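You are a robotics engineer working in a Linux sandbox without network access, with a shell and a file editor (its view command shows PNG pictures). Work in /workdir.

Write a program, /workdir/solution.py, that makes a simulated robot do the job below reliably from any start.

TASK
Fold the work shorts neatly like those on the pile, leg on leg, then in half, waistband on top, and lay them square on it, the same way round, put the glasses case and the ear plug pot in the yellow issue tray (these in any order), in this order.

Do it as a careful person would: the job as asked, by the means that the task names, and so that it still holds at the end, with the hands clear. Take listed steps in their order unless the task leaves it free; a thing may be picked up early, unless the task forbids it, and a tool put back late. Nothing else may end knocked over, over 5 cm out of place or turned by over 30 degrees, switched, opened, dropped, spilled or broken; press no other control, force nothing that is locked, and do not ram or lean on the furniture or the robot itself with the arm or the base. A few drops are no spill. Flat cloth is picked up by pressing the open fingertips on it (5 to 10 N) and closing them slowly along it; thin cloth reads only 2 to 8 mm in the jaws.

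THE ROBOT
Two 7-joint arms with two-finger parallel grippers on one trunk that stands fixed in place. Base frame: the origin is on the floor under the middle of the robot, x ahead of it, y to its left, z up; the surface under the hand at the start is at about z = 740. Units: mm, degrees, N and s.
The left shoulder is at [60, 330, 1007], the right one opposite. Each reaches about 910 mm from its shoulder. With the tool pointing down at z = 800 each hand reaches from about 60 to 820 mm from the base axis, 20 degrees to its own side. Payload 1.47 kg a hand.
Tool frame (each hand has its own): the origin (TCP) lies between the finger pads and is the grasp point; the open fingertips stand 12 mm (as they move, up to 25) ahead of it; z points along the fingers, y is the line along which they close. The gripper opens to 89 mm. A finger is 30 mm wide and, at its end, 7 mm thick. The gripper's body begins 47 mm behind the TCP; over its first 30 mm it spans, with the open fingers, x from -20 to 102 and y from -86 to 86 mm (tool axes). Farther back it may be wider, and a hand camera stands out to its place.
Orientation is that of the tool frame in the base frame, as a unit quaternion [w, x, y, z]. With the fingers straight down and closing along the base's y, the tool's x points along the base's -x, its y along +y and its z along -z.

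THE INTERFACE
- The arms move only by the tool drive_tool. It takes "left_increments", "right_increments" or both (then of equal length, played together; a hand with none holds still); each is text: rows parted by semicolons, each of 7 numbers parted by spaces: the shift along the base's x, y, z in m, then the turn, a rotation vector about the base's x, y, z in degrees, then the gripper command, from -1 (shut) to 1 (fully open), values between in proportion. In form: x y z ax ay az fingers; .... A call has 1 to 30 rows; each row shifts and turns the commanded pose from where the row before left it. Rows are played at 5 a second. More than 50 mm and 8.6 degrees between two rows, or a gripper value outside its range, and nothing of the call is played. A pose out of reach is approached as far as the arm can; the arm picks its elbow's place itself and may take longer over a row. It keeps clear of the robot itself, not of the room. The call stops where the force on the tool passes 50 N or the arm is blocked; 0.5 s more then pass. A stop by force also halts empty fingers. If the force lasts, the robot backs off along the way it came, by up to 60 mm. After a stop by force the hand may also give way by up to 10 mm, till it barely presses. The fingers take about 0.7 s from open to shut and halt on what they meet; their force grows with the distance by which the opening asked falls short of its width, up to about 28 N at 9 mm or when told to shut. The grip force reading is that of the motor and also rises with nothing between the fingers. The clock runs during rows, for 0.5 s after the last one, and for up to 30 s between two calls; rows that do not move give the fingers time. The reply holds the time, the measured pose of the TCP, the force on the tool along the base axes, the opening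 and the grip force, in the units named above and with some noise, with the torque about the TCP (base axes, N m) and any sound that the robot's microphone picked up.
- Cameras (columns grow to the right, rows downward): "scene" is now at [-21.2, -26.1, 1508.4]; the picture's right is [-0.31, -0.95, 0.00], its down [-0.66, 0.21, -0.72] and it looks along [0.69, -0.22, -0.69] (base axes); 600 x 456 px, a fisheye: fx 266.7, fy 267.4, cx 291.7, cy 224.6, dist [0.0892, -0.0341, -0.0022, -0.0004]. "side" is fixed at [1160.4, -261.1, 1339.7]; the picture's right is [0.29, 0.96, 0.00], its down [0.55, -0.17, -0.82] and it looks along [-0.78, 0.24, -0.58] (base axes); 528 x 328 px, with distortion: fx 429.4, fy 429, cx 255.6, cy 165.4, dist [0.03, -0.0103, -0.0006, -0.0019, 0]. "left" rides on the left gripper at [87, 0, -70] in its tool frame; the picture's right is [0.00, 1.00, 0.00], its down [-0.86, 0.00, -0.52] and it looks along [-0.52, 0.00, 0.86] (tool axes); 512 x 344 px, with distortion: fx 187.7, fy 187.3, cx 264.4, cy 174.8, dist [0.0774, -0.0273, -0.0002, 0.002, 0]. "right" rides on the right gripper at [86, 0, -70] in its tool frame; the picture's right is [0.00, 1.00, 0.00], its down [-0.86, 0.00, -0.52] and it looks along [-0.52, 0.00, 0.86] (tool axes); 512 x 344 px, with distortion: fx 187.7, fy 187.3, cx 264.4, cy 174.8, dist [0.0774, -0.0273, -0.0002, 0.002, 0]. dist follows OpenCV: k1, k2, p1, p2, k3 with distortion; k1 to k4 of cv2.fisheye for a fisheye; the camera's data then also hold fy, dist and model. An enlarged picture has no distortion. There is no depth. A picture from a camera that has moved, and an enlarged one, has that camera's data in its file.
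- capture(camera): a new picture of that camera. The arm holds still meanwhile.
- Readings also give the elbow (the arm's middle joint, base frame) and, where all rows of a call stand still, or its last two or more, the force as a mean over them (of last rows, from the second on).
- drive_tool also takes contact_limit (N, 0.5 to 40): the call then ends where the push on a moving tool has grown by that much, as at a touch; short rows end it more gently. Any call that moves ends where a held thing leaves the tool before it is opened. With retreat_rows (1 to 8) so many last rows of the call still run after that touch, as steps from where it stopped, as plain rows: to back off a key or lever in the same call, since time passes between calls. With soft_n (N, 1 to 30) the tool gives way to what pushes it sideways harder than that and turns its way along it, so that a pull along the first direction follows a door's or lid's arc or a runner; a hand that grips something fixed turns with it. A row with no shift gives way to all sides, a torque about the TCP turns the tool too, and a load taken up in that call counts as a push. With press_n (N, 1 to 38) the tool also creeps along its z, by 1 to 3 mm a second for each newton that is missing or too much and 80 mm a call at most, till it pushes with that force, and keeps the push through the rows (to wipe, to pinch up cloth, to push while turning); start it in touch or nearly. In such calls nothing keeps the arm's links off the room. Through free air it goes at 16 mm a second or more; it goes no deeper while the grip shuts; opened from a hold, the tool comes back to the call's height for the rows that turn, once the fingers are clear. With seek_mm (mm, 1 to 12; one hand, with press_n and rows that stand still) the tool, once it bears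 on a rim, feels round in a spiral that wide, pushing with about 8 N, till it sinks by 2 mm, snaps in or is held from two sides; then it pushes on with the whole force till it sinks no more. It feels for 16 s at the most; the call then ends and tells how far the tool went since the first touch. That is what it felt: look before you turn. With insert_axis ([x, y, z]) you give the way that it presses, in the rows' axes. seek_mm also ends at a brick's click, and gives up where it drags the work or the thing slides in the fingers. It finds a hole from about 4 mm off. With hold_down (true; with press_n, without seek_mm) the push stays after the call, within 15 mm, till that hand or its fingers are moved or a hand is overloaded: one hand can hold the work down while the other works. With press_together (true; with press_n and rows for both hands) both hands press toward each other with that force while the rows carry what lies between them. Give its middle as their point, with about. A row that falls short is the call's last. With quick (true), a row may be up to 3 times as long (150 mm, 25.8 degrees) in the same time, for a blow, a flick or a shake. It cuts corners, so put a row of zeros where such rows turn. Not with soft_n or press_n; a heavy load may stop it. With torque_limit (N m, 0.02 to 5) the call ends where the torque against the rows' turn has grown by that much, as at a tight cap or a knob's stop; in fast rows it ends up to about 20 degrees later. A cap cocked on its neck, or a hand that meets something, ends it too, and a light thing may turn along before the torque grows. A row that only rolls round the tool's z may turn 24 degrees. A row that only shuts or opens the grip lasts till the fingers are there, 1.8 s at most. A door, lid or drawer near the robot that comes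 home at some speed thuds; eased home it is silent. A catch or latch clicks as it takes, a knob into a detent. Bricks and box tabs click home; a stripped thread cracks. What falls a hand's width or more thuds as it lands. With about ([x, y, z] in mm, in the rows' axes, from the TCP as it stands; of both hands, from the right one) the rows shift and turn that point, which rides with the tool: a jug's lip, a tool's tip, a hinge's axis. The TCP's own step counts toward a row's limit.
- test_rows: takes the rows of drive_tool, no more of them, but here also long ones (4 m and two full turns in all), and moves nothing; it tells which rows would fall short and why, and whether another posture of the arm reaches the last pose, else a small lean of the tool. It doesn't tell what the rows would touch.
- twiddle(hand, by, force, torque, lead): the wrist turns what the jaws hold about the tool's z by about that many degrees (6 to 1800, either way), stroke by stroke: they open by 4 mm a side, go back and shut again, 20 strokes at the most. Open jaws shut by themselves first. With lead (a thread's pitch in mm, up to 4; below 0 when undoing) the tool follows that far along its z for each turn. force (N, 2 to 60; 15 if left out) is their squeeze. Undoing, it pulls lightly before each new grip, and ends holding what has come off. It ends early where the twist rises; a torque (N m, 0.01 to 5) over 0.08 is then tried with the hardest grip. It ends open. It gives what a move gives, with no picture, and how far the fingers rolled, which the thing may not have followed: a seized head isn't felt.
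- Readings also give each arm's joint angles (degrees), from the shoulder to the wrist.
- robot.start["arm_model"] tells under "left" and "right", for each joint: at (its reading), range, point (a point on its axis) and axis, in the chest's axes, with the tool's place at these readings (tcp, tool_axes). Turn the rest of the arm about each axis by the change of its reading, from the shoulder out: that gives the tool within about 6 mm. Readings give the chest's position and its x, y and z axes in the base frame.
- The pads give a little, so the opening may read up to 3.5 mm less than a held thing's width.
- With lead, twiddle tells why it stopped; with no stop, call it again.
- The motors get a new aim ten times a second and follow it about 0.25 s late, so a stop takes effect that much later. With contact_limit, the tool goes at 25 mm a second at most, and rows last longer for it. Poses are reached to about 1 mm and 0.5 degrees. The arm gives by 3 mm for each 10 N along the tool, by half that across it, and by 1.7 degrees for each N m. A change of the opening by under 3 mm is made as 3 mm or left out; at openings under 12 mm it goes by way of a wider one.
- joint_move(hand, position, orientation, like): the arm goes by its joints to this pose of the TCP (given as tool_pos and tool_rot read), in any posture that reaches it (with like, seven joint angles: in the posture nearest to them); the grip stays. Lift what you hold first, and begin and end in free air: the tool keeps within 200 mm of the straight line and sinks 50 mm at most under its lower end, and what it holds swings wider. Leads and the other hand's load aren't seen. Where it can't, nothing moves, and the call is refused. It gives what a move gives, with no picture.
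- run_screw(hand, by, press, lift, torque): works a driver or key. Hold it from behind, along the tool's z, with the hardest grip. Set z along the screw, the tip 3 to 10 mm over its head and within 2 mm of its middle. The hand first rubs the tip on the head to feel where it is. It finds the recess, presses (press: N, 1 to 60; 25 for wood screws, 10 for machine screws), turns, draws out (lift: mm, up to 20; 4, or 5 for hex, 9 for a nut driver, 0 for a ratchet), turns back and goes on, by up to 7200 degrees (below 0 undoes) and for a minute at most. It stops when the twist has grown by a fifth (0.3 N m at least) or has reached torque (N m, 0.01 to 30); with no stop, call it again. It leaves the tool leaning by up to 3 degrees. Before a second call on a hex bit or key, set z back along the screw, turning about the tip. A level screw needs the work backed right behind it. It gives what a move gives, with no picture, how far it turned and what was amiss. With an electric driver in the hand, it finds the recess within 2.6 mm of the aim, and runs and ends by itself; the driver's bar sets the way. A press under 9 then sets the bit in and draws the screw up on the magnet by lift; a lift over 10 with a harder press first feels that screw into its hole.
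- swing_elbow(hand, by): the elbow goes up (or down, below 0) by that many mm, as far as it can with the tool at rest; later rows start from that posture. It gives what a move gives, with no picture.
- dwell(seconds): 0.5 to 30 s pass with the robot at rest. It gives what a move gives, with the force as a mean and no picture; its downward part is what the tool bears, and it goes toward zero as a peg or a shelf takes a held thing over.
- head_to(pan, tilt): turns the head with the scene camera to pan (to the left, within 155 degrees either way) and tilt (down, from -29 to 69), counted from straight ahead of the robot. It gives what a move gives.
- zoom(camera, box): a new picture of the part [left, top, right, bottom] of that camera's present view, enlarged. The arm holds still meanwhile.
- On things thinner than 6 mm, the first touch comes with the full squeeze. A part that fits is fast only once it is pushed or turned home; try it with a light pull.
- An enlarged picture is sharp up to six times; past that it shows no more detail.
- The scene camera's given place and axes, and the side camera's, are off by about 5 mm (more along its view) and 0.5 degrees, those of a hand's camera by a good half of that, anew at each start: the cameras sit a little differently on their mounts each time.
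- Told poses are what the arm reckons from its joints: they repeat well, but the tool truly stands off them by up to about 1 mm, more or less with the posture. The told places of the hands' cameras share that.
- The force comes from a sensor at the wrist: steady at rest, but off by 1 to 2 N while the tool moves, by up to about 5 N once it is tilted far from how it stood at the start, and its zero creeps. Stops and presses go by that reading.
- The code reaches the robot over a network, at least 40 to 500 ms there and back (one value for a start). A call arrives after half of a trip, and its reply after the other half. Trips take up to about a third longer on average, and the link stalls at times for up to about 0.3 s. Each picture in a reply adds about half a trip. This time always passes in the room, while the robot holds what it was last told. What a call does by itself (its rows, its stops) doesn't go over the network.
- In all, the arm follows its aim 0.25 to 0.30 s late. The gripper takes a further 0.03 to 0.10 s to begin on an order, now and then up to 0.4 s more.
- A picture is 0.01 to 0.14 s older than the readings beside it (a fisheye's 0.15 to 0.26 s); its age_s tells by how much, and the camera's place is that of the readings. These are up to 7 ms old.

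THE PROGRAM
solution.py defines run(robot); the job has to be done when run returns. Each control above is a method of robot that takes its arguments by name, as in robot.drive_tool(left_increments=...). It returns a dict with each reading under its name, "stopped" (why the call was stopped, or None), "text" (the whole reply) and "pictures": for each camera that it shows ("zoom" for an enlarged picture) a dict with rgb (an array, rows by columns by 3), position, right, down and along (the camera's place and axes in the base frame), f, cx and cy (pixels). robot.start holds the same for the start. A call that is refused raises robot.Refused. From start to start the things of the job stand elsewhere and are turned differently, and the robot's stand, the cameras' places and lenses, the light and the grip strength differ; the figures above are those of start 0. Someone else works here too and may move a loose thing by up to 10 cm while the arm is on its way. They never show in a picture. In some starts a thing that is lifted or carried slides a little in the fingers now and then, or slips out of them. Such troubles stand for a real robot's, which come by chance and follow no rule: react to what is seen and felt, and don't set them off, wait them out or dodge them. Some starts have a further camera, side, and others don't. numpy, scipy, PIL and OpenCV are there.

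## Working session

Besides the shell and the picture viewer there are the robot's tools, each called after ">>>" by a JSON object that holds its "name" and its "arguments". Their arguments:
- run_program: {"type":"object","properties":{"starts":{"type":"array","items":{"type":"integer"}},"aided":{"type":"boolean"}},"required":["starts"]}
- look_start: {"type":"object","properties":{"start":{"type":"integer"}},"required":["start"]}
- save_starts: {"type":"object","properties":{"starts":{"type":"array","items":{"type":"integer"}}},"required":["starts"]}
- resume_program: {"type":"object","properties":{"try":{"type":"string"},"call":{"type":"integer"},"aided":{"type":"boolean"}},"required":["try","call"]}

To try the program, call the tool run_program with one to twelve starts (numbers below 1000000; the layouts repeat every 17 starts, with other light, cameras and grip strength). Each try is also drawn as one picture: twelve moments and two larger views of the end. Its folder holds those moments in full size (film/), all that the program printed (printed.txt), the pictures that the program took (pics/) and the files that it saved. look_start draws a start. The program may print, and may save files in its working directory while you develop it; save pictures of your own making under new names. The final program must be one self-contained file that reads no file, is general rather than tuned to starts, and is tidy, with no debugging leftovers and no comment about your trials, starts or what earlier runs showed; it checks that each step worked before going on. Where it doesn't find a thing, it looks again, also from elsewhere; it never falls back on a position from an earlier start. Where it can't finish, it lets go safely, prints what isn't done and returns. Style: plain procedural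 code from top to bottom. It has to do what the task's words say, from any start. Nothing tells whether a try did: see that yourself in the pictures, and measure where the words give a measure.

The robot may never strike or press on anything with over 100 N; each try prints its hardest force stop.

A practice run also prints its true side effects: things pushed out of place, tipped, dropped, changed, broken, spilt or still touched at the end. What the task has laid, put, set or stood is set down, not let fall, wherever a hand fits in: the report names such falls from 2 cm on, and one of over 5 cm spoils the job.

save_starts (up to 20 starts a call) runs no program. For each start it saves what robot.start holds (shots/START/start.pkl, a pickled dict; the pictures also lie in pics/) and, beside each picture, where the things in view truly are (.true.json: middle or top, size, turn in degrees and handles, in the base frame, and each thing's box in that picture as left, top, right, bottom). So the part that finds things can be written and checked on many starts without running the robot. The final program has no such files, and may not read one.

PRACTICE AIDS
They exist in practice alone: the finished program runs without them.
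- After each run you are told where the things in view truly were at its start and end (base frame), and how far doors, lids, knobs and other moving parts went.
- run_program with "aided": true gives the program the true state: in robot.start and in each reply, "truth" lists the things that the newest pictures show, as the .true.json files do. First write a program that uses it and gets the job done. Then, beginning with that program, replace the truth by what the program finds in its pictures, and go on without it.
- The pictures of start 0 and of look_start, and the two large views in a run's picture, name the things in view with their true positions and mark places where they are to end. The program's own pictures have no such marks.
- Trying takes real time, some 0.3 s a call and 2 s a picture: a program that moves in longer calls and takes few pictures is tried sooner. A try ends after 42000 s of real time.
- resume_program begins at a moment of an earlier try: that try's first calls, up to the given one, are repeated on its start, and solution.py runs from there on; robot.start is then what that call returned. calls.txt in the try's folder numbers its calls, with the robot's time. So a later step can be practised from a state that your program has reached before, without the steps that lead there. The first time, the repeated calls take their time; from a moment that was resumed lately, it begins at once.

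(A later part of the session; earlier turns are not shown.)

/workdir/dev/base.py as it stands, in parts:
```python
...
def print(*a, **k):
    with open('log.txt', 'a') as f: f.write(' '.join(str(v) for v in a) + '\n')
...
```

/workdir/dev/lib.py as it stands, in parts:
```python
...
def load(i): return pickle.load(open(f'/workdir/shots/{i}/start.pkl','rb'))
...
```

View /workdir/pics/a.png

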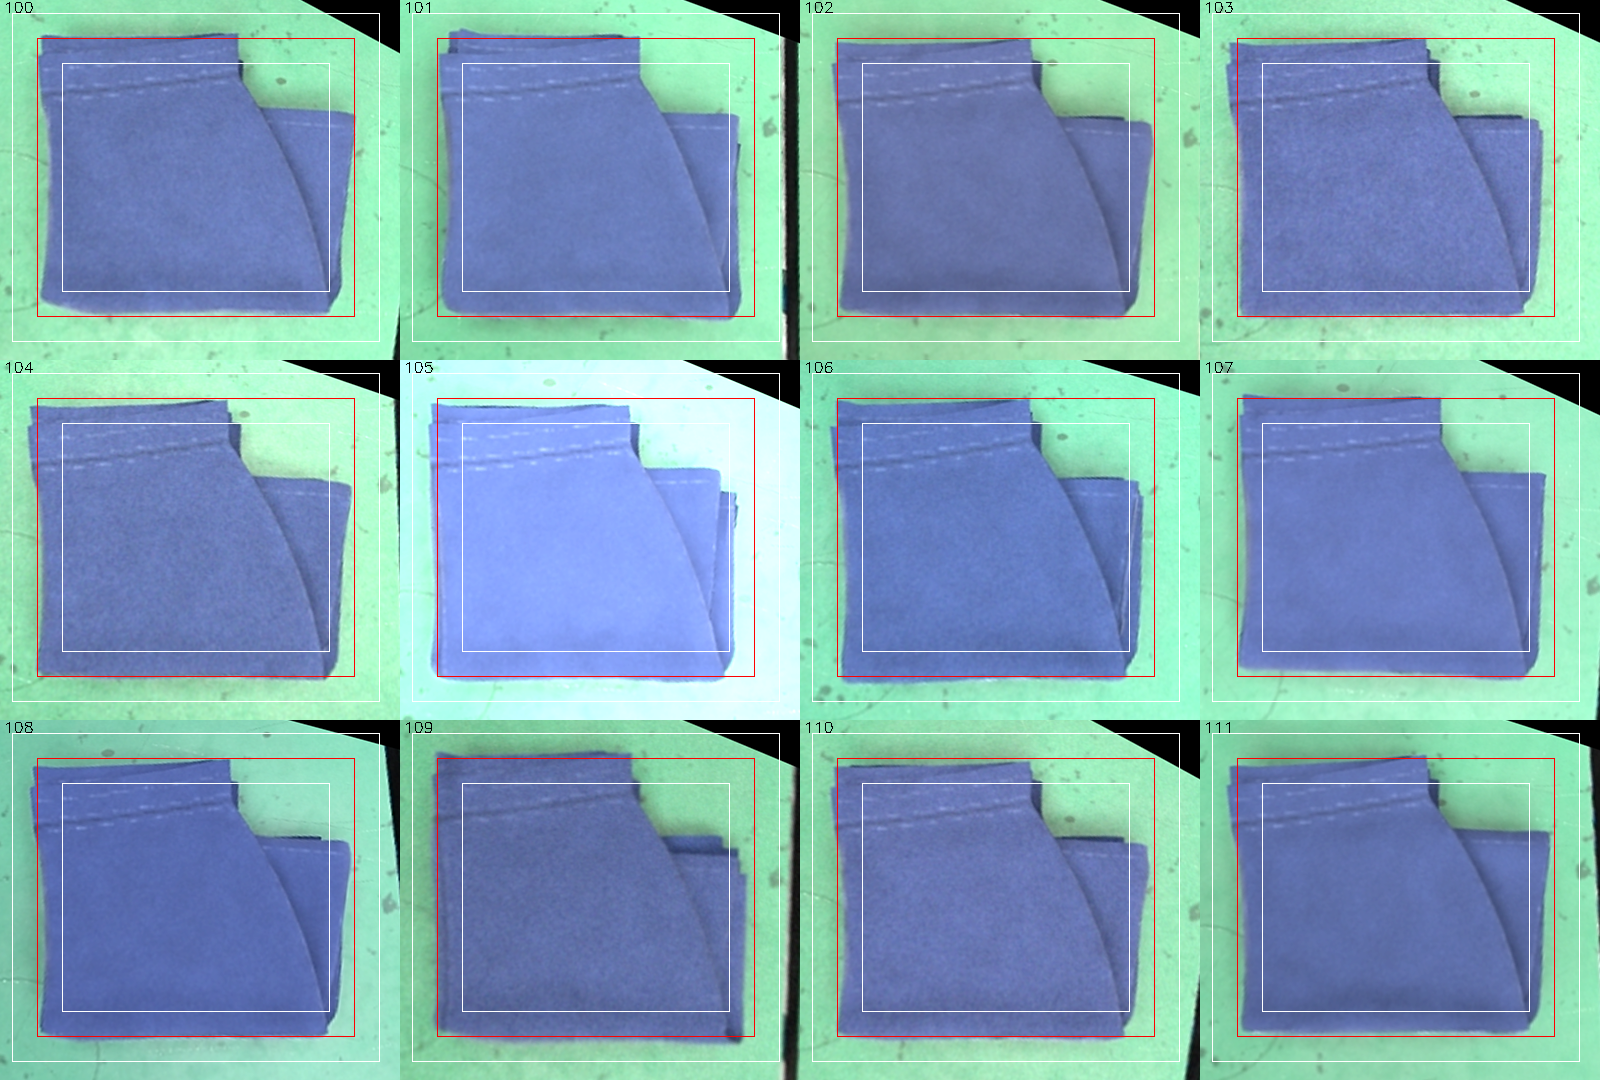

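```bash
cd /workdir && cat > dev/corners.py <<'E'
import numpy as np
D={100:((540,-757,-82),(524,-742),(623,-907),(610,-892),(685,-776),(686,-766),(655,-583)),
101:((469,-743,-90),(454,-722),(530,-890),(513,-888),(608,-787),(613,-771),(615,-607)),
102:((580,-823,-90),(562,-804),(631,-980),(626,-974),(716,-855),(719,-847),(712,-661)),
103:((460,-652,-86),(440,-629),(526,-793),(517,-799),(598,-672),(600,-660),(580,-480)),
104:((520,-724,-92),(503,-702),(567,-883),(559,-879),(656,-759),(659,-749),(656,-564)),
105:((554,-798,-88),(533,-771),(626,-925),(604,-940),(688,-829),(689,-806),(676,-637)),
107:((564,-814,-86),(547,-795),(636,-958),(617,-960),(704,-847),(705,-830),(692,-654)),
108:((504,-871,-96),(487,-852),(540,-1034),(535,-1028),(636,-920),(639,-908),(649,-725)),
109:((547,-837,-88),(525,-813),(590,-981),(576,-991),(692,-867),(693,-842),(680,-681)),
110:((511,-715,-82),(487,-697),(580,-860),(574,-853),(647,-729),(648,-717),(615,-537)),
111:((457,-777,-93),(442,-756),(512,-935),(499,-932),(594,-814),(595,-802),(593,-620))}
for s,(p,*q) in D.items():
    a=np.radians(p[2]+90); M=np.array([[np.cos(a),np.sin(a)],[-np.sin(a),np.cos(a)]]); q=np.rint((np.array(q)-p[:2])@M.T).astype(int)
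    print(s,'mid',q[0],'hems',q[1],q[2],'waist',q[3],q[4],'neck',q[5],'| right %+d left %+d far %+d width %+d'%(-min(q[1,1],q[2,1])-158.5,q[5,1]-158.5,max(q[3:,0])-139,q[5,1]-min(q[1,1],q[2,1])-317))
E
python3 dev/corners.py; grep -l "folded work shorts" shots/*/pics/*.true.json | head -3; python3 - <<'E'
import json,glob
for s in (4,10,11,12,13,14):
    for f in glob.glob(f'/workdir/shots/{s}/pics/*.true.json'):
        j=json.load(open(f)); j=j if isinstance(j,list) else j.get('things',j)
        x=[t for t in j if 'folded' in str(t.get('name'))]
        if x: print(s,[(t['centre'],t['yaw']) for t in x]); break
E
```

```text
100 mid [-14  17] hems [  61 -160] [  51 -143] waist [141 -39] [143 -29] neck [138 156] | right +1 left -2 far +4 width -1
101 mid [-15  21] hems [  61 -147] [  44 -145] waist [139 -44] [144 -28] neck [146 136] | right -11 left -22 far +7 width -34
102 mid [-18  19] hems [  51 -157] [  46 -151] waist [136 -32] [139 -24] neck [132 162] | right -1 left +3 far +0 width +2
103 mid [-18  24] hems [  56 -145] [  47 -151] waist [136 -30] [139 -18] neck [132 163] | right -7 left +4 far +0 width -3
104 mid [-18  21] hems [  53 -157] [  44 -154] waist [137 -30] [140 -20] neck [130 165] | right -1 left +6 far +1 width +5
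105 mid [-20  28] hems [  68 -129] [  45 -144] waist [133 -36] [135 -13] neck [128 157] | right -14 left -1 far -4 width -16
107 mid [-16  20] hems [  62 -149] [  43 -149] waist [137 -43] [140 -26] neck [139 151] | right -9 left -7 far +1 width -17
108 mid [-19  17] hems [  53 -158] [  47 -153] waist [136 -35] [138 -23] neck [129 160] | right +0 left +1 far -1 width +1
109 mid [-21  25] hems [  38 -145] [  24 -155] waist [144 -35] [146 -10] neck [138 151] | right -3 left -7 far +7 width -11
110 mid [-21  21] hems [  48 -153] [  43 -145] waist [133 -33] [135 -21] neck [128 162] | right -5 left +3 far -4 width -2
111 mid [-16  20] hems [  63 -155] [  50 -153] waist [139 -30] [139 -18] neck [128 164] | right -3 left +5 far +0 width +2
```

>>> {"name": "run_program", "arguments": {"starts": [112,113,114,115,116,117,118,119,120,121,122,123], "aided": false}}

```text
start 112: the program ran to its end; ended at 216 s after 107 calls; force stops 0; side effects: none; picture: runs/024_start112/film.png
truly, at the start (base frame, mm): blue work shorts middle [638.0, -305.0, 743.0], its own corners (two of the hem, then the upper outer ends) [[400.0, 12.0, 747.0], [400.0, -622.0, 746.0], [879.0, -503.0, 747.0], [879.0, -111.0, 751.0]], the middle of its top edge [880.0, -305.0, 742.0], 100% lying open; glasses case middle [485.0, 85.0, 756.0], turned 178.0 degrees; yellow issue tray top [690.0, 115.0, 744.0], turned 0.0 degrees; ear plug pot middle [473.0, 209.0, 756.0], turned 113.0 degrees; issue tray middle [690.0, 115.0, 760.0], turned 0.0 degrees
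truly, at the end (base frame, mm): blue work shorts middle [688.0, -777.0, 781.0], its own corners (two of the hem, then the upper outer ends) [[753.0, -949.0, 776.0], [732.0, -948.0, 772.0], [836.0, -850.0, 788.0], [839.0, -842.0, 772.0]], the middle of its top edge [856.0, -657.0, 783.0], 31% lying open; glasses case middle [690.0, 95.0, 760.0], turned 90.0 degrees; yellow issue tray top [690.0, 115.0, 744.0], turned 0.0 degrees; ear plug pot middle [731.0, 146.0, 760.0], turned 79.0 degrees; issue tray middle [690.0, 115.0, 760.0], turned 0.0 degrees
Done: the shorts lie folded on the pile, and the pot and the case are in the tray.

start 113: the program ran to its end; ended at 243 s after 107 calls; force stops 0; side effects: none; picture: runs/024_start113/film.png
truly, at the start (base frame, mm): blue work shorts middle [538.0, -355.0, 743.0], its own corners (two of the hem, then the upper outer ends) [[300.0, -38.0, 747.0], [300.0, -672.0, 746.0], [779.0, -553.0, 747.0], [779.0, -161.0, 751.0]], the middle of its top edge [780.0, -355.0, 742.0], 100% lying open; glasses case middle [420.0, 77.0, 756.0], turned 160.0 degrees; yellow issue tray top [590.0, 65.0, 744.0], turned 0.0 degrees; ear plug pot middle [311.0, 57.0, 756.0], turned 149.0 degrees; issue tray middle [590.0, 65.0, 760.0], turned 0.0 degrees
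truly, at the end (base frame, mm): blue work shorts middle [516.0, -844.0, 781.0], its own corners (two of the hem, then the upper outer ends) [[609.0, -998.0, 786.0], [590.0, -1004.0, 773.0], [672.0, -893.0, 793.0], [676.0, -877.0, 775.0]], the middle of its top edge [662.0, -703.0, 791.0], 32% lying open; glasses case middle [589.0, 47.0, 760.0], turned 90.0 degrees; yellow issue tray top [590.0, 65.0, 744.0], turned 0.0 degrees; ear plug pot middle [633.0, 98.0, 760.0], turned 104.0 degrees; issue tray middle [590.0, 65.0, 760.0], turned 0.0 degrees; folded work shorts middle [533.0, -859.0, 764.0], turned -85.0 degrees; folded work shorts middle [516.0, -871.0, 748.0], turned -88.0 degrees
Done: the shorts lie folded on the pile, and the pot and the case are in the tray.

start 114: the program ran to its end; ended at 263 s after 109 calls; force stops 0; side effects: none; picture: runs/024_start114/film.png
truly, at the start (base frame, mm): blue work shorts middle [638.0, -355.0, 743.0], its own corners (two of the hem, then the upper outer ends) [[400.0, -38.0, 747.0], [400.0, -672.0, 746.0], [879.0, -553.0, 747.0], [879.0, -161.0, 751.0]], the middle of its top edge [880.0, -355.0, 742.0], 100% lying open; glasses case middle [476.0, 131.0, 756.0], turned -34.0 degrees; yellow issue tray top [690.0, 65.0, 744.0], turned 0.0 degrees; ear plug pot middle [389.0, 11.0, 756.0], turned 172.0 degrees
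truly, at the end (base frame, mm): blue work shorts middle [597.0, -850.0, 781.0], its own corners (two of the hem, then the upper outer ends) [[630.0, -1030.0, 780.0], [628.0, -1021.0, 773.0], [739.0, -934.0, 790.0], [749.0, -926.0, 775.0]], the middle of its top edge [775.0, -744.0, 789.0], 31% lying open; glasses case middle [690.0, 45.0, 760.0], turned -90.0 degrees; yellow issue tray top [690.0, 65.0, 744.0], turned 0.0 degrees; ear plug pot middle [731.0, 98.0, 760.0], turned 124.0 degrees; issue tray middle [690.0, 65.0, 760.0], turned 0.0 degrees
Done: the shorts lie folded on the pile, and the pot and the case are in the tray.

start 115: the program ran to its end; ended at 231 s after 107 calls; force stops 0; side effects: none; picture: runs/024_start115/film.png
truly, at the start (base frame, mm): blue work shorts middle [588.0, -305.0, 743.0], its own corners (two of the hem, then the upper outer ends) [[350.0, 12.0, 747.0], [350.0, -622.0, 746.0], [829.0, -503.0, 747.0], [829.0, -111.0, 751.0]], the middle of its top edge [830.0, -305.0, 742.0], 100% lying open; glasses case middle [398.0, 236.0, 756.0], turned 175.0 degrees; yellow issue tray top [640.0, 115.0, 744.0], turned 0.0 degrees; ear plug pot middle [351.0, 86.0, 756.0], turned 24.0 degrees; issue tray middle [640.0, 115.0, 760.0], turned 0.0 degrees
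truly, at the end (base frame, mm): blue work shorts middle [556.0, -805.0, 781.0], its own corners (two of the hem, then the upper outer ends) [[649.0, -974.0, 780.0], [633.0, -973.0, 773.0], [715.0, -842.0, 790.0], [716.0, -831.0, 777.0]], the middle of its top edge [687.0, -649.0, 792.0], 31% lying open; glasses case middle [641.0, 96.0, 760.0], turned 90.0 degrees; yellow issue tray top [640.0, 115.0, 744.0], turned 0.0 degrees; ear plug pot middle [682.0, 149.0, 760.0], turned -26.0 degrees; issue tray middle [640.0, 115.0, 760.0], turned 0.0 degrees; folded work shorts middle [577.0, -823.0, 764.0], turned -85.0 degrees; folded work shorts middle [560.0, -835.0, 748.0], turned -88.0 degrees
Done: the shorts lie folded on the pile, and the pot and the case are in the tray.

start 116: the program ran to its end; ended at 217 s after 108 calls; force stops 0; side effects: none; picture: runs/024_start116/film.png
truly, at the start (base frame, mm): blue work shorts middle [488.0, -355.0, 743.0], its own corners (two of the hem, then the upper outer ends) [[250.0, -38.0, 747.0], [250.0, -672.0, 746.0], [729.0, -553.0, 747.0], [729.0, -161.0, 751.0]], the middle of its top edge [730.0, -355.0, 742.0], 100% lying open; glasses case middle [377.0, 141.0, 756.0], turned 179.0 degrees; yellow issue tray top [540.0, 65.0, 744.0], turned 0.0 degrees; ear plug pot middle [286.0, 70.0, 756.0], turned 35.0 degrees; issue tray middle [540.0, 65.0, 760.0], turned 0.0 degrees
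truly, at the end (base frame, mm): blue work shorts middle [471.0, -835.0, 781.0], its own corners (two of the hem, then the upper outer ends) [[528.0, -1012.0, 778.0], [508.0, -1011.0, 773.0], [615.0, -916.0, 785.0], [619.0, -898.0, 775.0]], the middle of its top edge [637.0, -723.0, 795.0], 32% lying open; glasses case middle [544.0, 45.0, 760.0], turned 90.0 degrees; yellow issue tray top [540.0, 65.0, 744.0], turned 0.0 degrees; ear plug pot middle [584.0, 99.0, 760.0], turned -6.0 degrees; issue tray middle [540.0, 65.0, 760.0], turned 0.0 degrees; folded work shorts middle [478.0, -853.0, 764.0], turned -95.0 degrees; folded work shorts middle [459.0, -858.0, 748.0], turned -98.0 degrees
Done: the shorts lie folded on the pile, and the pot and the case are in the tray.

start 117: the program ran to its end; ended at 220 s after 107 calls; force stops 0; side effects: none; picture: runs/024_start117/film.png
truly, at the start (base frame, mm): blue work shorts middle [588.0, -255.0, 743.0], its own corners (two of the hem, then the upper outer ends) [[350.0, 62.0, 747.0], [350.0, -572.0, 746.0], [829.0, -453.0, 747.0], [829.0, -61.0, 751.0]], the middle of its top edge [830.0, -255.0, 742.0], 100% lying open; glasses case middle [410.0, 281.0, 756.0], turned 171.0 degrees; yellow issue tray top [640.0, 165.0, 744.0], turned 0.0 degrees; ear plug pot middle [360.0, 150.0, 756.0], turned 110.0 degrees; issue tray middle [640.0, 165.0, 760.0], turned 0.0 degrees
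truly, at the end (base frame, mm): blue work shorts middle [522.0, -737.0, 781.0], its own corners (two of the hem, then the upper outer ends) [[625.0, -899.0, 781.0], [609.0, -894.0, 773.0], [682.0, -766.0, 790.0], [682.0, -754.0, 776.0]], the middle of its top edge [647.0, -575.0, 790.0], 31% lying open; glasses case middle [640.0, 145.0, 760.0], turned 90.0 degrees; yellow issue tray top [640.0, 165.0, 744.0], turned 0.0 degrees; ear plug pot middle [682.0, 197.0, 760.0], turned 52.0 degrees; issue tray middle [640.0, 165.0, 760.0], turned 0.0 degrees; folded work shorts middle [540.0, -757.0, 764.0], turned -82.0 degrees; folded work shorts middle [524.0, -767.0, 748.0], turned -85.0 degrees
Done: the shorts lie folded on the pile, and the pot and the case are in the tray.

start 118: the program ran to its end; ended at 235 s after 108 calls; force stops 0; side effects: none; picture: runs/024_start118/film.png
truly, at the start (base frame, mm): blue work shorts middle [538.0, -205.0, 743.0], its own corners (two of the hem, then the upper outer ends) [[300.0, 112.0, 747.0], [300.0, -522.0, 746.0], [779.0, -403.0, 747.0], [779.0, -11.0, 751.0]], the middle of its top edge [780.0, -205.0, 742.0], 100% lying open; glasses case middle [448.0, 216.0, 756.0], turned 0.0 degrees; yellow issue tray top [590.0, 215.0, 744.0], turned 0.0 degrees; ear plug pot middle [352.0, 221.0, 756.0], turned -66.0 degrees; issue tray middle [590.0, 215.0, 760.0], turned 0.0 degrees
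truly, at the end (base frame, mm): blue work shorts middle [451.0, -719.0, 781.0], its own corners (two of the hem, then the upper outer ends) [[526.0, -895.0, 775.0], [515.0, -895.0, 774.0], [605.0, -774.0, 788.0], [606.0, -760.0, 777.0]], the middle of its top edge [599.0, -580.0, 792.0], 31% lying open; glasses case middle [590.0, 192.0, 760.0], turned -89.0 degrees; yellow issue tray top [590.0, 210.0, 744.0], turned 0.0 degrees; ear plug pot middle [633.0, 244.0, 760.0], turned -134.0 degrees; issue tray middle [590.0, 210.0, 760.0], turned 0.0 degrees; folded work shorts middle [469.0, -743.0, 764.0], turned -90.0 degrees; folded work shorts middle [450.0, -755.0, 748.0], turned -93.0 degrees
Done: the shorts lie folded on the pile, and the pot and the case are in the tray.

start 119: the program ran to its end; ended at 223 s after 108 calls; force stops 0; side effects: none; picture: runs/024_start119/film.png
truly, at the start (base frame, mm): blue work shorts middle [638.0, -305.0, 743.0], its own corners (two of the hem, then the upper outer ends) [[400.0, 12.0, 747.0], [400.0, -622.0, 746.0], [879.0, -503.0, 747.0], [879.0, -111.0, 751.0]], the middle of its top edge [880.0, -305.0, 742.0], 100% lying open; glasses case middle [502.0, 221.0, 756.0], turned -55.0 degrees; yellow issue tray top [690.0, 115.0, 744.0], turned 0.0 degrees; ear plug pot middle [519.0, 112.0, 756.0], turned -174.0 degrees; issue tray middle [690.0, 115.0, 760.0], turned 0.0 degrees
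truly, at the end (base frame, mm): blue work shorts middle [562.0, -806.0, 781.0], its own corners (two of the hem, then the upper outer ends) [[641.0, -975.0, 781.0], [623.0, -974.0, 774.0], [716.0, -863.0, 790.0], [719.0, -853.0, 777.0]], the middle of its top edge [717.0, -670.0, 790.0], 31% lying open; glasses case middle [691.0, 95.0, 760.0], turned -90.0 degrees; yellow issue tray top [690.0, 115.0, 744.0], turned 0.0 degrees; ear plug pot middle [734.0, 149.0, 760.0], turned 122.0 degrees; issue tray middle [690.0, 115.0, 760.0], turned 0.0 degrees; folded work shorts middle [580.0, -823.0, 764.0], turned -90.0 degrees; folded work shorts middle [561.0, -837.0, 748.0], turned -92.0 degrees
Done: the shorts lie folded on the pile, and the pot and the case are in the tray.

start 120: the program ran to its end; ended at 206 s after 113 calls; force stops 0; side effects: none; picture: runs/024_start120/film.png
truly, at the start (base frame, mm): blue work shorts middle [488.0, -155.0, 743.0], its own corners (two of the hem, then the upper outer ends) [[250.0, 162.0, 747.0], [250.0, -472.0, 746.0], [729.0, -353.0, 747.0], [729.0, 39.0, 751.0]], the middle of its top edge [730.0, -155.0, 742.0], 100% lying open; glasses case middle [344.0, 396.0, 756.0], turned 7.0 degrees; yellow issue tray top [540.0, 265.0, 744.0], turned 0.0 degrees; ear plug pot middle [352.0, 194.0, 756.0], turned 43.0 degrees; issue tray middle [540.0, 265.0, 760.0], turned 0.0 degrees
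truly, at the end (base frame, mm): blue work shorts middle [446.0, -633.0, 781.0], its own corners (two of the hem, then the upper outer ends) [[532.0, -800.0, 778.0], [521.0, -798.0, 774.0], [604.0, -681.0, 786.0], [604.0, -665.0, 776.0]], the middle of its top edge [585.0, -488.0, 796.0], 31% lying open; glasses case middle [538.0, 245.0, 760.0], turned 90.0 degrees; yellow issue tray top [540.0, 265.0, 744.0], turned 0.0 degrees; ear plug pot middle [582.0, 298.0, 760.0], turned -15.0 degrees; issue tray middle [540.0, 265.0, 760.0], turned 0.0 degrees; folded work shorts middle [460.0, -652.0, 764.0], turned -86.0 degrees; folded work shorts middle [443.0, -664.0, 748.0], turned -88.0 degrees
Done: the shorts lie folded on the pile, and the pot and the case are in the tray.

start 121: the program ran to its end; ended at 245 s after 108 calls; force stops 0; side effects: none; picture: runs/024_start121/film.png
truly, at the start (base frame, mm): blue work shorts middle [588.0, -205.0, 743.0], its own corners (two of the hem, then the upper outer ends) [[350.0, 112.0, 747.0], [350.0, -522.0, 746.0], [829.0, -403.0, 747.0], [829.0, -11.0, 751.0]], the middle of its top edge [830.0, -205.0, 742.0], 100% lying open; glasses case middle [447.0, 172.0, 756.0], turned 64.0 degrees; yellow issue tray top [640.0, 215.0, 744.0], turned 0.0 degrees; ear plug pot middle [429.0, 270.0, 756.0], turned 2.0 degrees; issue tray middle [640.0, 215.0, 760.0], turned 0.0 degrees
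truly, at the end (base frame, mm): blue work shorts middle [505.0, -705.0, 781.0], its own corners (two of the hem, then the upper outer ends) [[576.0, -874.0, 781.0], [560.0, -873.0, 774.0], [658.0, -776.0, 789.0], [660.0, -760.0, 775.0]], the middle of its top edge [667.0, -582.0, 792.0], 32% lying open; glasses case middle [639.0, 196.0, 760.0], turned 91.0 degrees; yellow issue tray top [640.0, 215.0, 744.0], turned 0.0 degrees; ear plug pot middle [682.0, 247.0, 760.0], turned 75.0 degrees; issue tray middle [640.0, 215.0, 760.0], turned 0.0 degrees; folded work shorts middle [520.0, -724.0, 764.0], turned -92.0 degrees; folded work shorts middle [500.0, -734.0, 748.0], turned -95.0 degrees
Done: the shorts lie folded on the pile, and the pot and the case are in the tray.

start 122: the program ran to its end; ended at 213 s after 107 calls; force stops 0; side effects: none; picture: runs/024_start122/film.png
truly, at the start (base frame, mm): blue work shorts middle [538.0, -305.0, 743.0], its own corners (two of the hem, then the upper outer ends) [[300.0, 12.0, 747.0], [300.0, -622.0, 746.0], [779.0, -503.0, 747.0], [779.0, -111.0, 751.0]], the middle of its top edge [780.0, -305.0, 742.0], 100% lying open; glasses case middle [352.0, 166.0, 756.0], turned -5.0 degrees; yellow issue tray top [590.0, 115.0, 744.0], turned 0.0 degrees; ear plug pot middle [426.0, 120.0, 756.0], turned -66.0 degrees; issue tray middle [590.0, 115.0, 760.0], turned 0.0 degrees
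truly, at the end (base frame, mm): blue work shorts middle [537.0, -779.0, 781.0], its own corners (two of the hem, then the upper outer ends) [[623.0, -947.0, 774.0], [606.0, -947.0, 774.0], [692.0, -828.0, 790.0], [693.0, -816.0, 776.0]], the middle of its top edge [678.0, -633.0, 787.0], 31% lying open; glasses case middle [590.0, 97.0, 760.0], turned -90.0 degrees; yellow issue tray top [590.0, 115.0, 744.0], turned 0.0 degrees; ear plug pot middle [632.0, 149.0, 760.0], turned -127.0 degrees; issue tray middle [590.0, 115.0, 760.0], turned 0.0 degrees; folded work shorts middle [554.0, -798.0, 764.0], turned -88.0 degrees; folded work shorts middle [535.0, -813.0, 748.0], turned -91.0 degrees
Done: the shorts lie folded on the pile, and the pot and the case are in the tray.

start 123: the program ran to its end; ended at 219 s after 108 calls; force stops 0; side effects: none; picture: runs/024_start123/film.png
truly, at the start (base frame, mm): blue work shorts middle [638.0, -255.0, 743.0], its own corners (two of the hem, then the upper outer ends) [[400.0, 62.0, 747.0], [400.0, -572.0, 746.0], [879.0, -453.0, 747.0], [879.0, -61.0, 751.0]], the middle of its top edge [880.0, -255.0, 742.0], 100% lying open; glasses case middle [528.0, 270.0, 756.0], turned 175.0 degrees; yellow issue tray top [690.0, 165.0, 744.0], turned 0.0 degrees; ear plug pot middle [526.0, 147.0, 756.0], turned -111.0 degrees; issue tray middle [690.0, 165.0, 760.0], turned 0.0 degrees
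truly, at the end (base frame, mm): blue work shorts middle [585.0, -728.0, 781.0], its own corners (two of the hem, then the upper outer ends) [[668.0, -895.0, 776.0], [644.0, -897.0, 773.0], [735.0, -792.0, 785.0], [739.0, -770.0, 776.0]], the middle of its top edge [737.0, -600.0, 799.0], 32% lying open; glasses case middle [689.0, 145.0, 760.0], turned 90.0 degrees; yellow issue tray top [690.0, 165.0, 744.0], turned 0.0 degrees; ear plug pot middle [732.0, 198.0, 760.0], turned -141.0 degrees; issue tray middle [690.0, 165.0, 760.0], turned 0.0 degrees
Done: the shorts lie folded on the pile, and the pot and the case are in the tray.
```

```bash
cd /workdir && echo "PILE.update({11:(533,-859,-85),13:(577,-823,-85),14:(478,-853,-95)})" > dev/piles.py && python3 dev/final.py 024 112 113 114 115 116 117 118 119 120 121 122 123 && python3 - <<'E'
import numpy as np
D={113:((533,-859,-85),(516,-844),(609,-998),(590,-1004),(672,-893),(676,-877),(662,-703)),
115:((577,-823,-85),(556,-805),(649,-974),(633,-973),(715,-842),(716,-831),(687,-649)),
116:((478,-853,-95),(471,-835),(528,-1012),(508,-1011),(615,-916),(619,-898),(637,-723)),
117:((540,-757,-82),(522,-737),(625,-899),(609,-894),(682,-766),(682,-754),(647,-575)),
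118:((469,-743,-90),(451,-719),(526,-895),(515,-895),(605,-774),(606,-760),(599,-580)),
119:((580,-823,-90),(562,-806),(641,-975),(623,-974),(716,-863),(719,-853),(717,-670)),
120:((460,-652,-86),(446,-633),(532,-800),(521,-798),(604,-681),(604,-665),(585,-488)),
121:((520,-724,-92),(505,-705),(576,-874),(560,-873),(658,-776),(660,-760),(667,-582)),
122:((554,-798,-88),(537,-779),(623,-947),(606,-947),(692,-828),(693,-816),(678,-633))}
for s,(p,*q) in D.items():
    a=np.radians(p[2]+90); M=np.array([[np.cos(a),np.sin(a)],[-np.sin(a),np.cos(a)]]); q=np.rint((np.array(q)-p[:2])@M.T).astype(int)
    print(s,'mid',q[0],'hems',q[1],q[2],'neck',q[5],'| right %+d left %+d far %+d width %+d'%(-min(q[1,1],q[2,1])-158.5,q[5,1]-158.5,max(q[3:,0])-139,q[5,1]-min(q[1,1],q[2,1])-317))
E
cmp solution.py dev/sol_final_a.py && cmp solution.py runs/024_start123/solution.py && echo same; for d in runs/023_* runs/024_*; do echo -n "$(basename $d):$(grep -c 'left the tool' $d/calls.txt) "; done; echo; head -5 runs/023_start105/calls.txt | cut -c1-200
```

```text
112 off the nominal edges (+ = outward): far +14 left -11 near -3 right -3 seen corner err [0. 0.] ang 0.0
113 off the nominal edges (+ = outward): far +6 left -9 near -1 right -11 seen corner err [ 5. -1.] ang -0.4
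114 off the nominal edges (+ = outward): far +4 left -11 near +3 right -2 seen corner err [0. 0.] ang 0.0
115 off the nominal edges (+ = outward): far -5 left +6 near +2 right -8 seen corner err [1. 0.] ang -0.4
116 off the nominal edges (+ = outward): far +10 left -6 near -3 right -11 seen corner err [ 5. -0.] ang -0.5
117 off the nominal edges (+ = outward): far +1 left +9 near -3 right -12 seen corner err [3. 3.] ang 0.1
118 off the nominal edges (+ = outward): far -4 left +8 near +2 right -14 seen corner err [0. 4.] ang -0.0
119 off the nominal edges (+ = outward): far -1 left -6 near +3 right -10 seen corner err [ 2. -0.] ang -0.0
120 off the nominal edges (+ = outward): far +3 left +2 near -4 right -13 seen corner err [1. 4.] ang 0.6
121 off the nominal edges (+ = outward): far +3 left -5 near +1 right -16 seen corner err [2. 1.] ang -0.5
122 off the nominal edges (+ = outward): far -1 left +4 near -2 right -13 seen corner err [3. 0.] ang -0.3
123 off the nominal edges (+ = outward): far -3 left +6 near +5 right -12 seen corner err [0. 0.] ang 0.0
113 mid [-16  16] hems [  64 -145] [  44 -149] neck [142 144] | right -9 left -14 far +3 width -24
115 mid [-19  20] hems [  59 -157] [  43 -154] neck [125 164] | right -1 left +5 far -1 width +4
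116 mid [-9 17] hems [  64 -154] [  44 -155] neck [147 143] | right -3 left -15 far +8 width -19
117 mid [-15  22] hems [  64 -152] [  49 -145] neck [131 165] | right -6 left +6 far +2 width +0
118 mid [-18  24] hems [  57 -152] [  46 -152] neck [130 163] | right -6 left +4 far -2 width -2
119 mid [-18  17] hems [  61 -152] [  43 -151] neck [137 153] | right -6 left -5 far +0 width -12
120 mid [-13  20] hems [  62 -153] [  51 -150] neck [136 155] | right -5 left -3 far +4 width -9
121 mid [-16  18] hems [  61 -148] [  45 -148] neck [142 147] | right -10 left -11 far +3 width -22
122 mid [-16  20] hems [  64 -151] [  47 -151] neck [130 161] | right -7 left +2 far -1 width -5
same
023_start100:0 023_start101:0 023_start102:0 023_start103:0 023_start104:0 023_start105:0 023_start106:0 023_start107:0 023_start108:0 023_start109:0 023_start110:0 023_start111:0 024_start112:0 024_start113:0 024_start114:0 024_start115:0 024_start116:0 024_start117:0 024_start118:0 024_start119:0 024_start120:0 024_start121:0 024_start122:0 024_start123:0 
1 3.9 s joint_move
2 7.7 s joint_move
3 9.1 s head_to
4 9.3 s capture
5 12.2 s joint_move
```

View /workdir/pics/a.png

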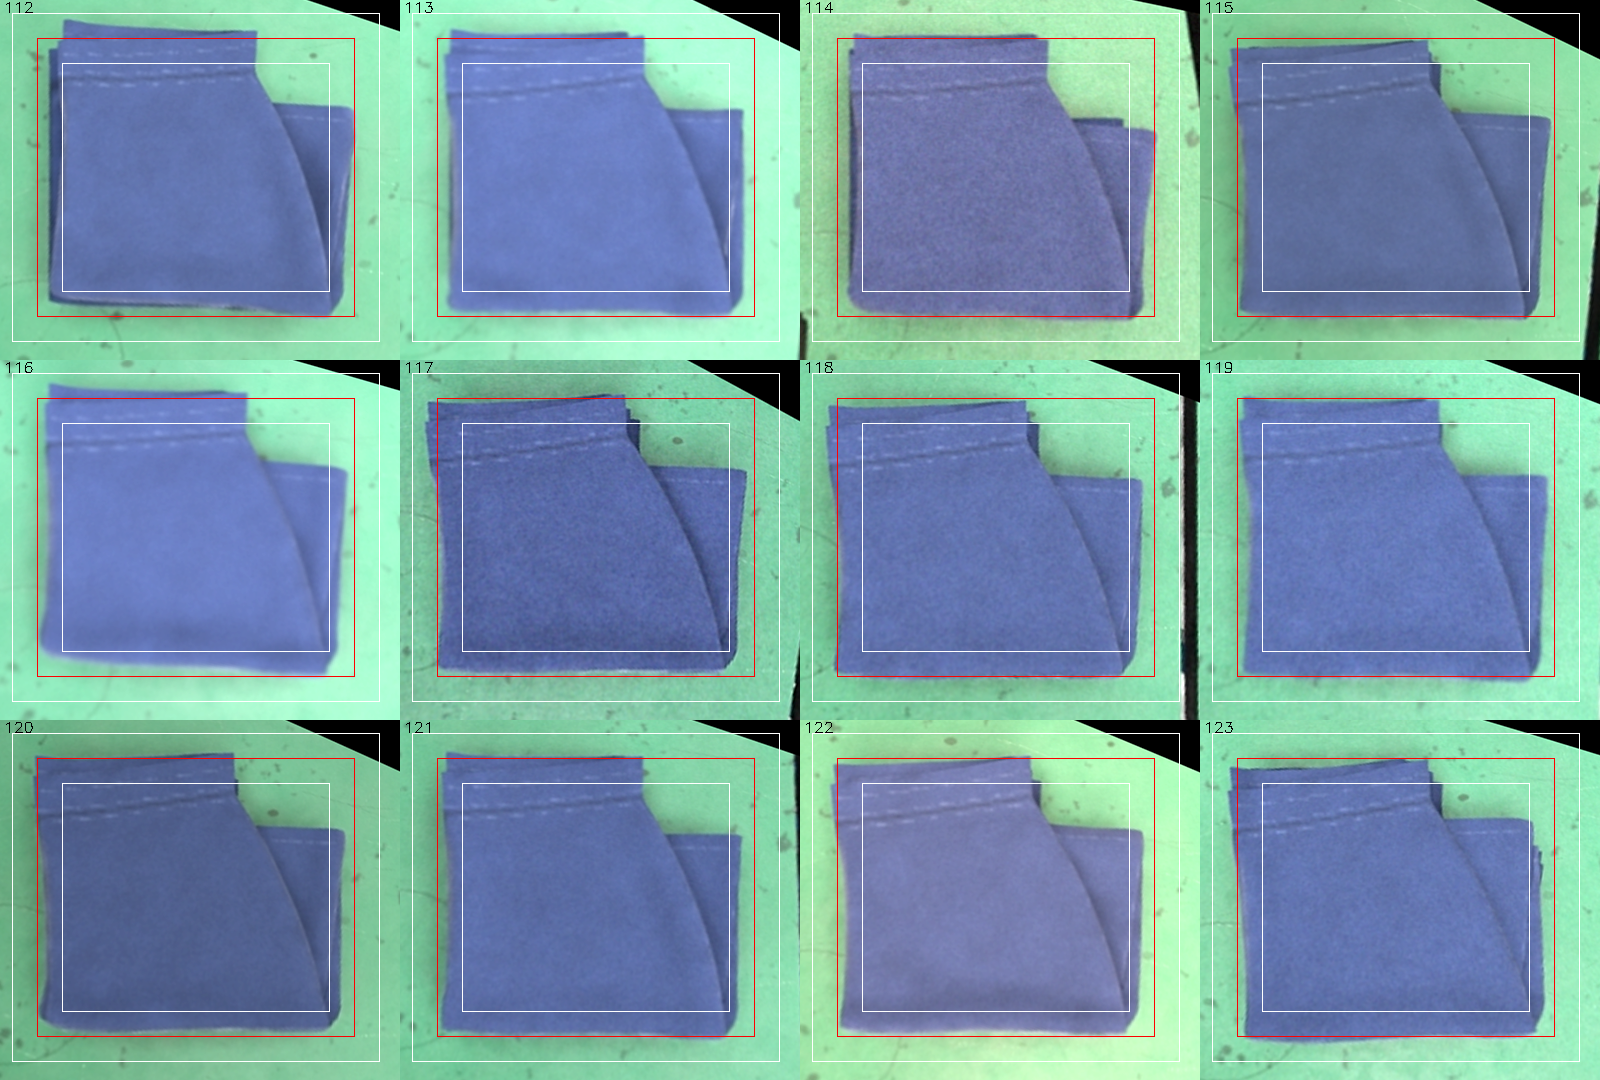

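```bash
cd /workdir && python3 - <<'E'
import glob,cv2,numpy as np
rows=[]
for r,s in (('023',101),('023',103),('023',105),('023',109),('023',110),('024',120)):
    fs=sorted(glob.glob(f'runs/{r}_start{s}/pics/*.png')); k=max(i for i,f in enumerate(fs) if f.endswith('right.png'))
    print(s,'cloth pics',k+1,'| after:',' '.join(f.split('/')[-1][:-4] for f in fs[k+1:]))
    fs=[f for f in fs[k+1:] if f.endswith('left.png')][:18]; ims=[]
    for f in fs:
        im=cv2.resize(cv2.imread(f)[:290,60:450],(210,156),interpolation=cv2.INTER_AREA); cv2.putText(im,f'{s} '+f.split('/')[-1][:3],(2,12),0,.45,(0,0,255),1); ims.append(im)
    ims+=[ims[0]*0]*(18-len(ims)); rows+=[np.hstack(ims[:9]),np.hstack(ims[9:])]
cv2.imwrite('pics/a.png',np.vstack(rows))
E
```

```text
101 cloth pics 16 | after: 095_scene 097_left 099_left 102_left 112_left 115_left 117_left 119_left 121_left 127_left 129_left 136_left 138_left 141_left 151_left 153_left
103 cloth pics 16 | after: 096_scene 098_left 100_left 102_left 113_left 115_left 117_left 120_left 122_left 136_left 141_left
105 cloth pics 16 | after: 095_scene 097_left 099_left 101_left 112_left 114_left 117_left 119_left 122_scene 124_left 126_left 128_left 130_left 133_left 135_left 146_left 148_left
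109 cloth pics 16 | after: 095_scene 097_left 099_left 102_left 110_left 112_left 114_left 125_left 127_left 129_left 131_left 133_left 144_left 146_left
110 cloth pics 16 | after: 095_scene 097_left 099_left 102_left 113_left 115_left 117_left 119_left 121_left 131_left 133_left 135_left 145_left 148_left
120 cloth pics 16 | after: 094_scene 096_left 098_left 101_left 112_left 114_left 116_left 118_left 120_left 134_left 140_left
```

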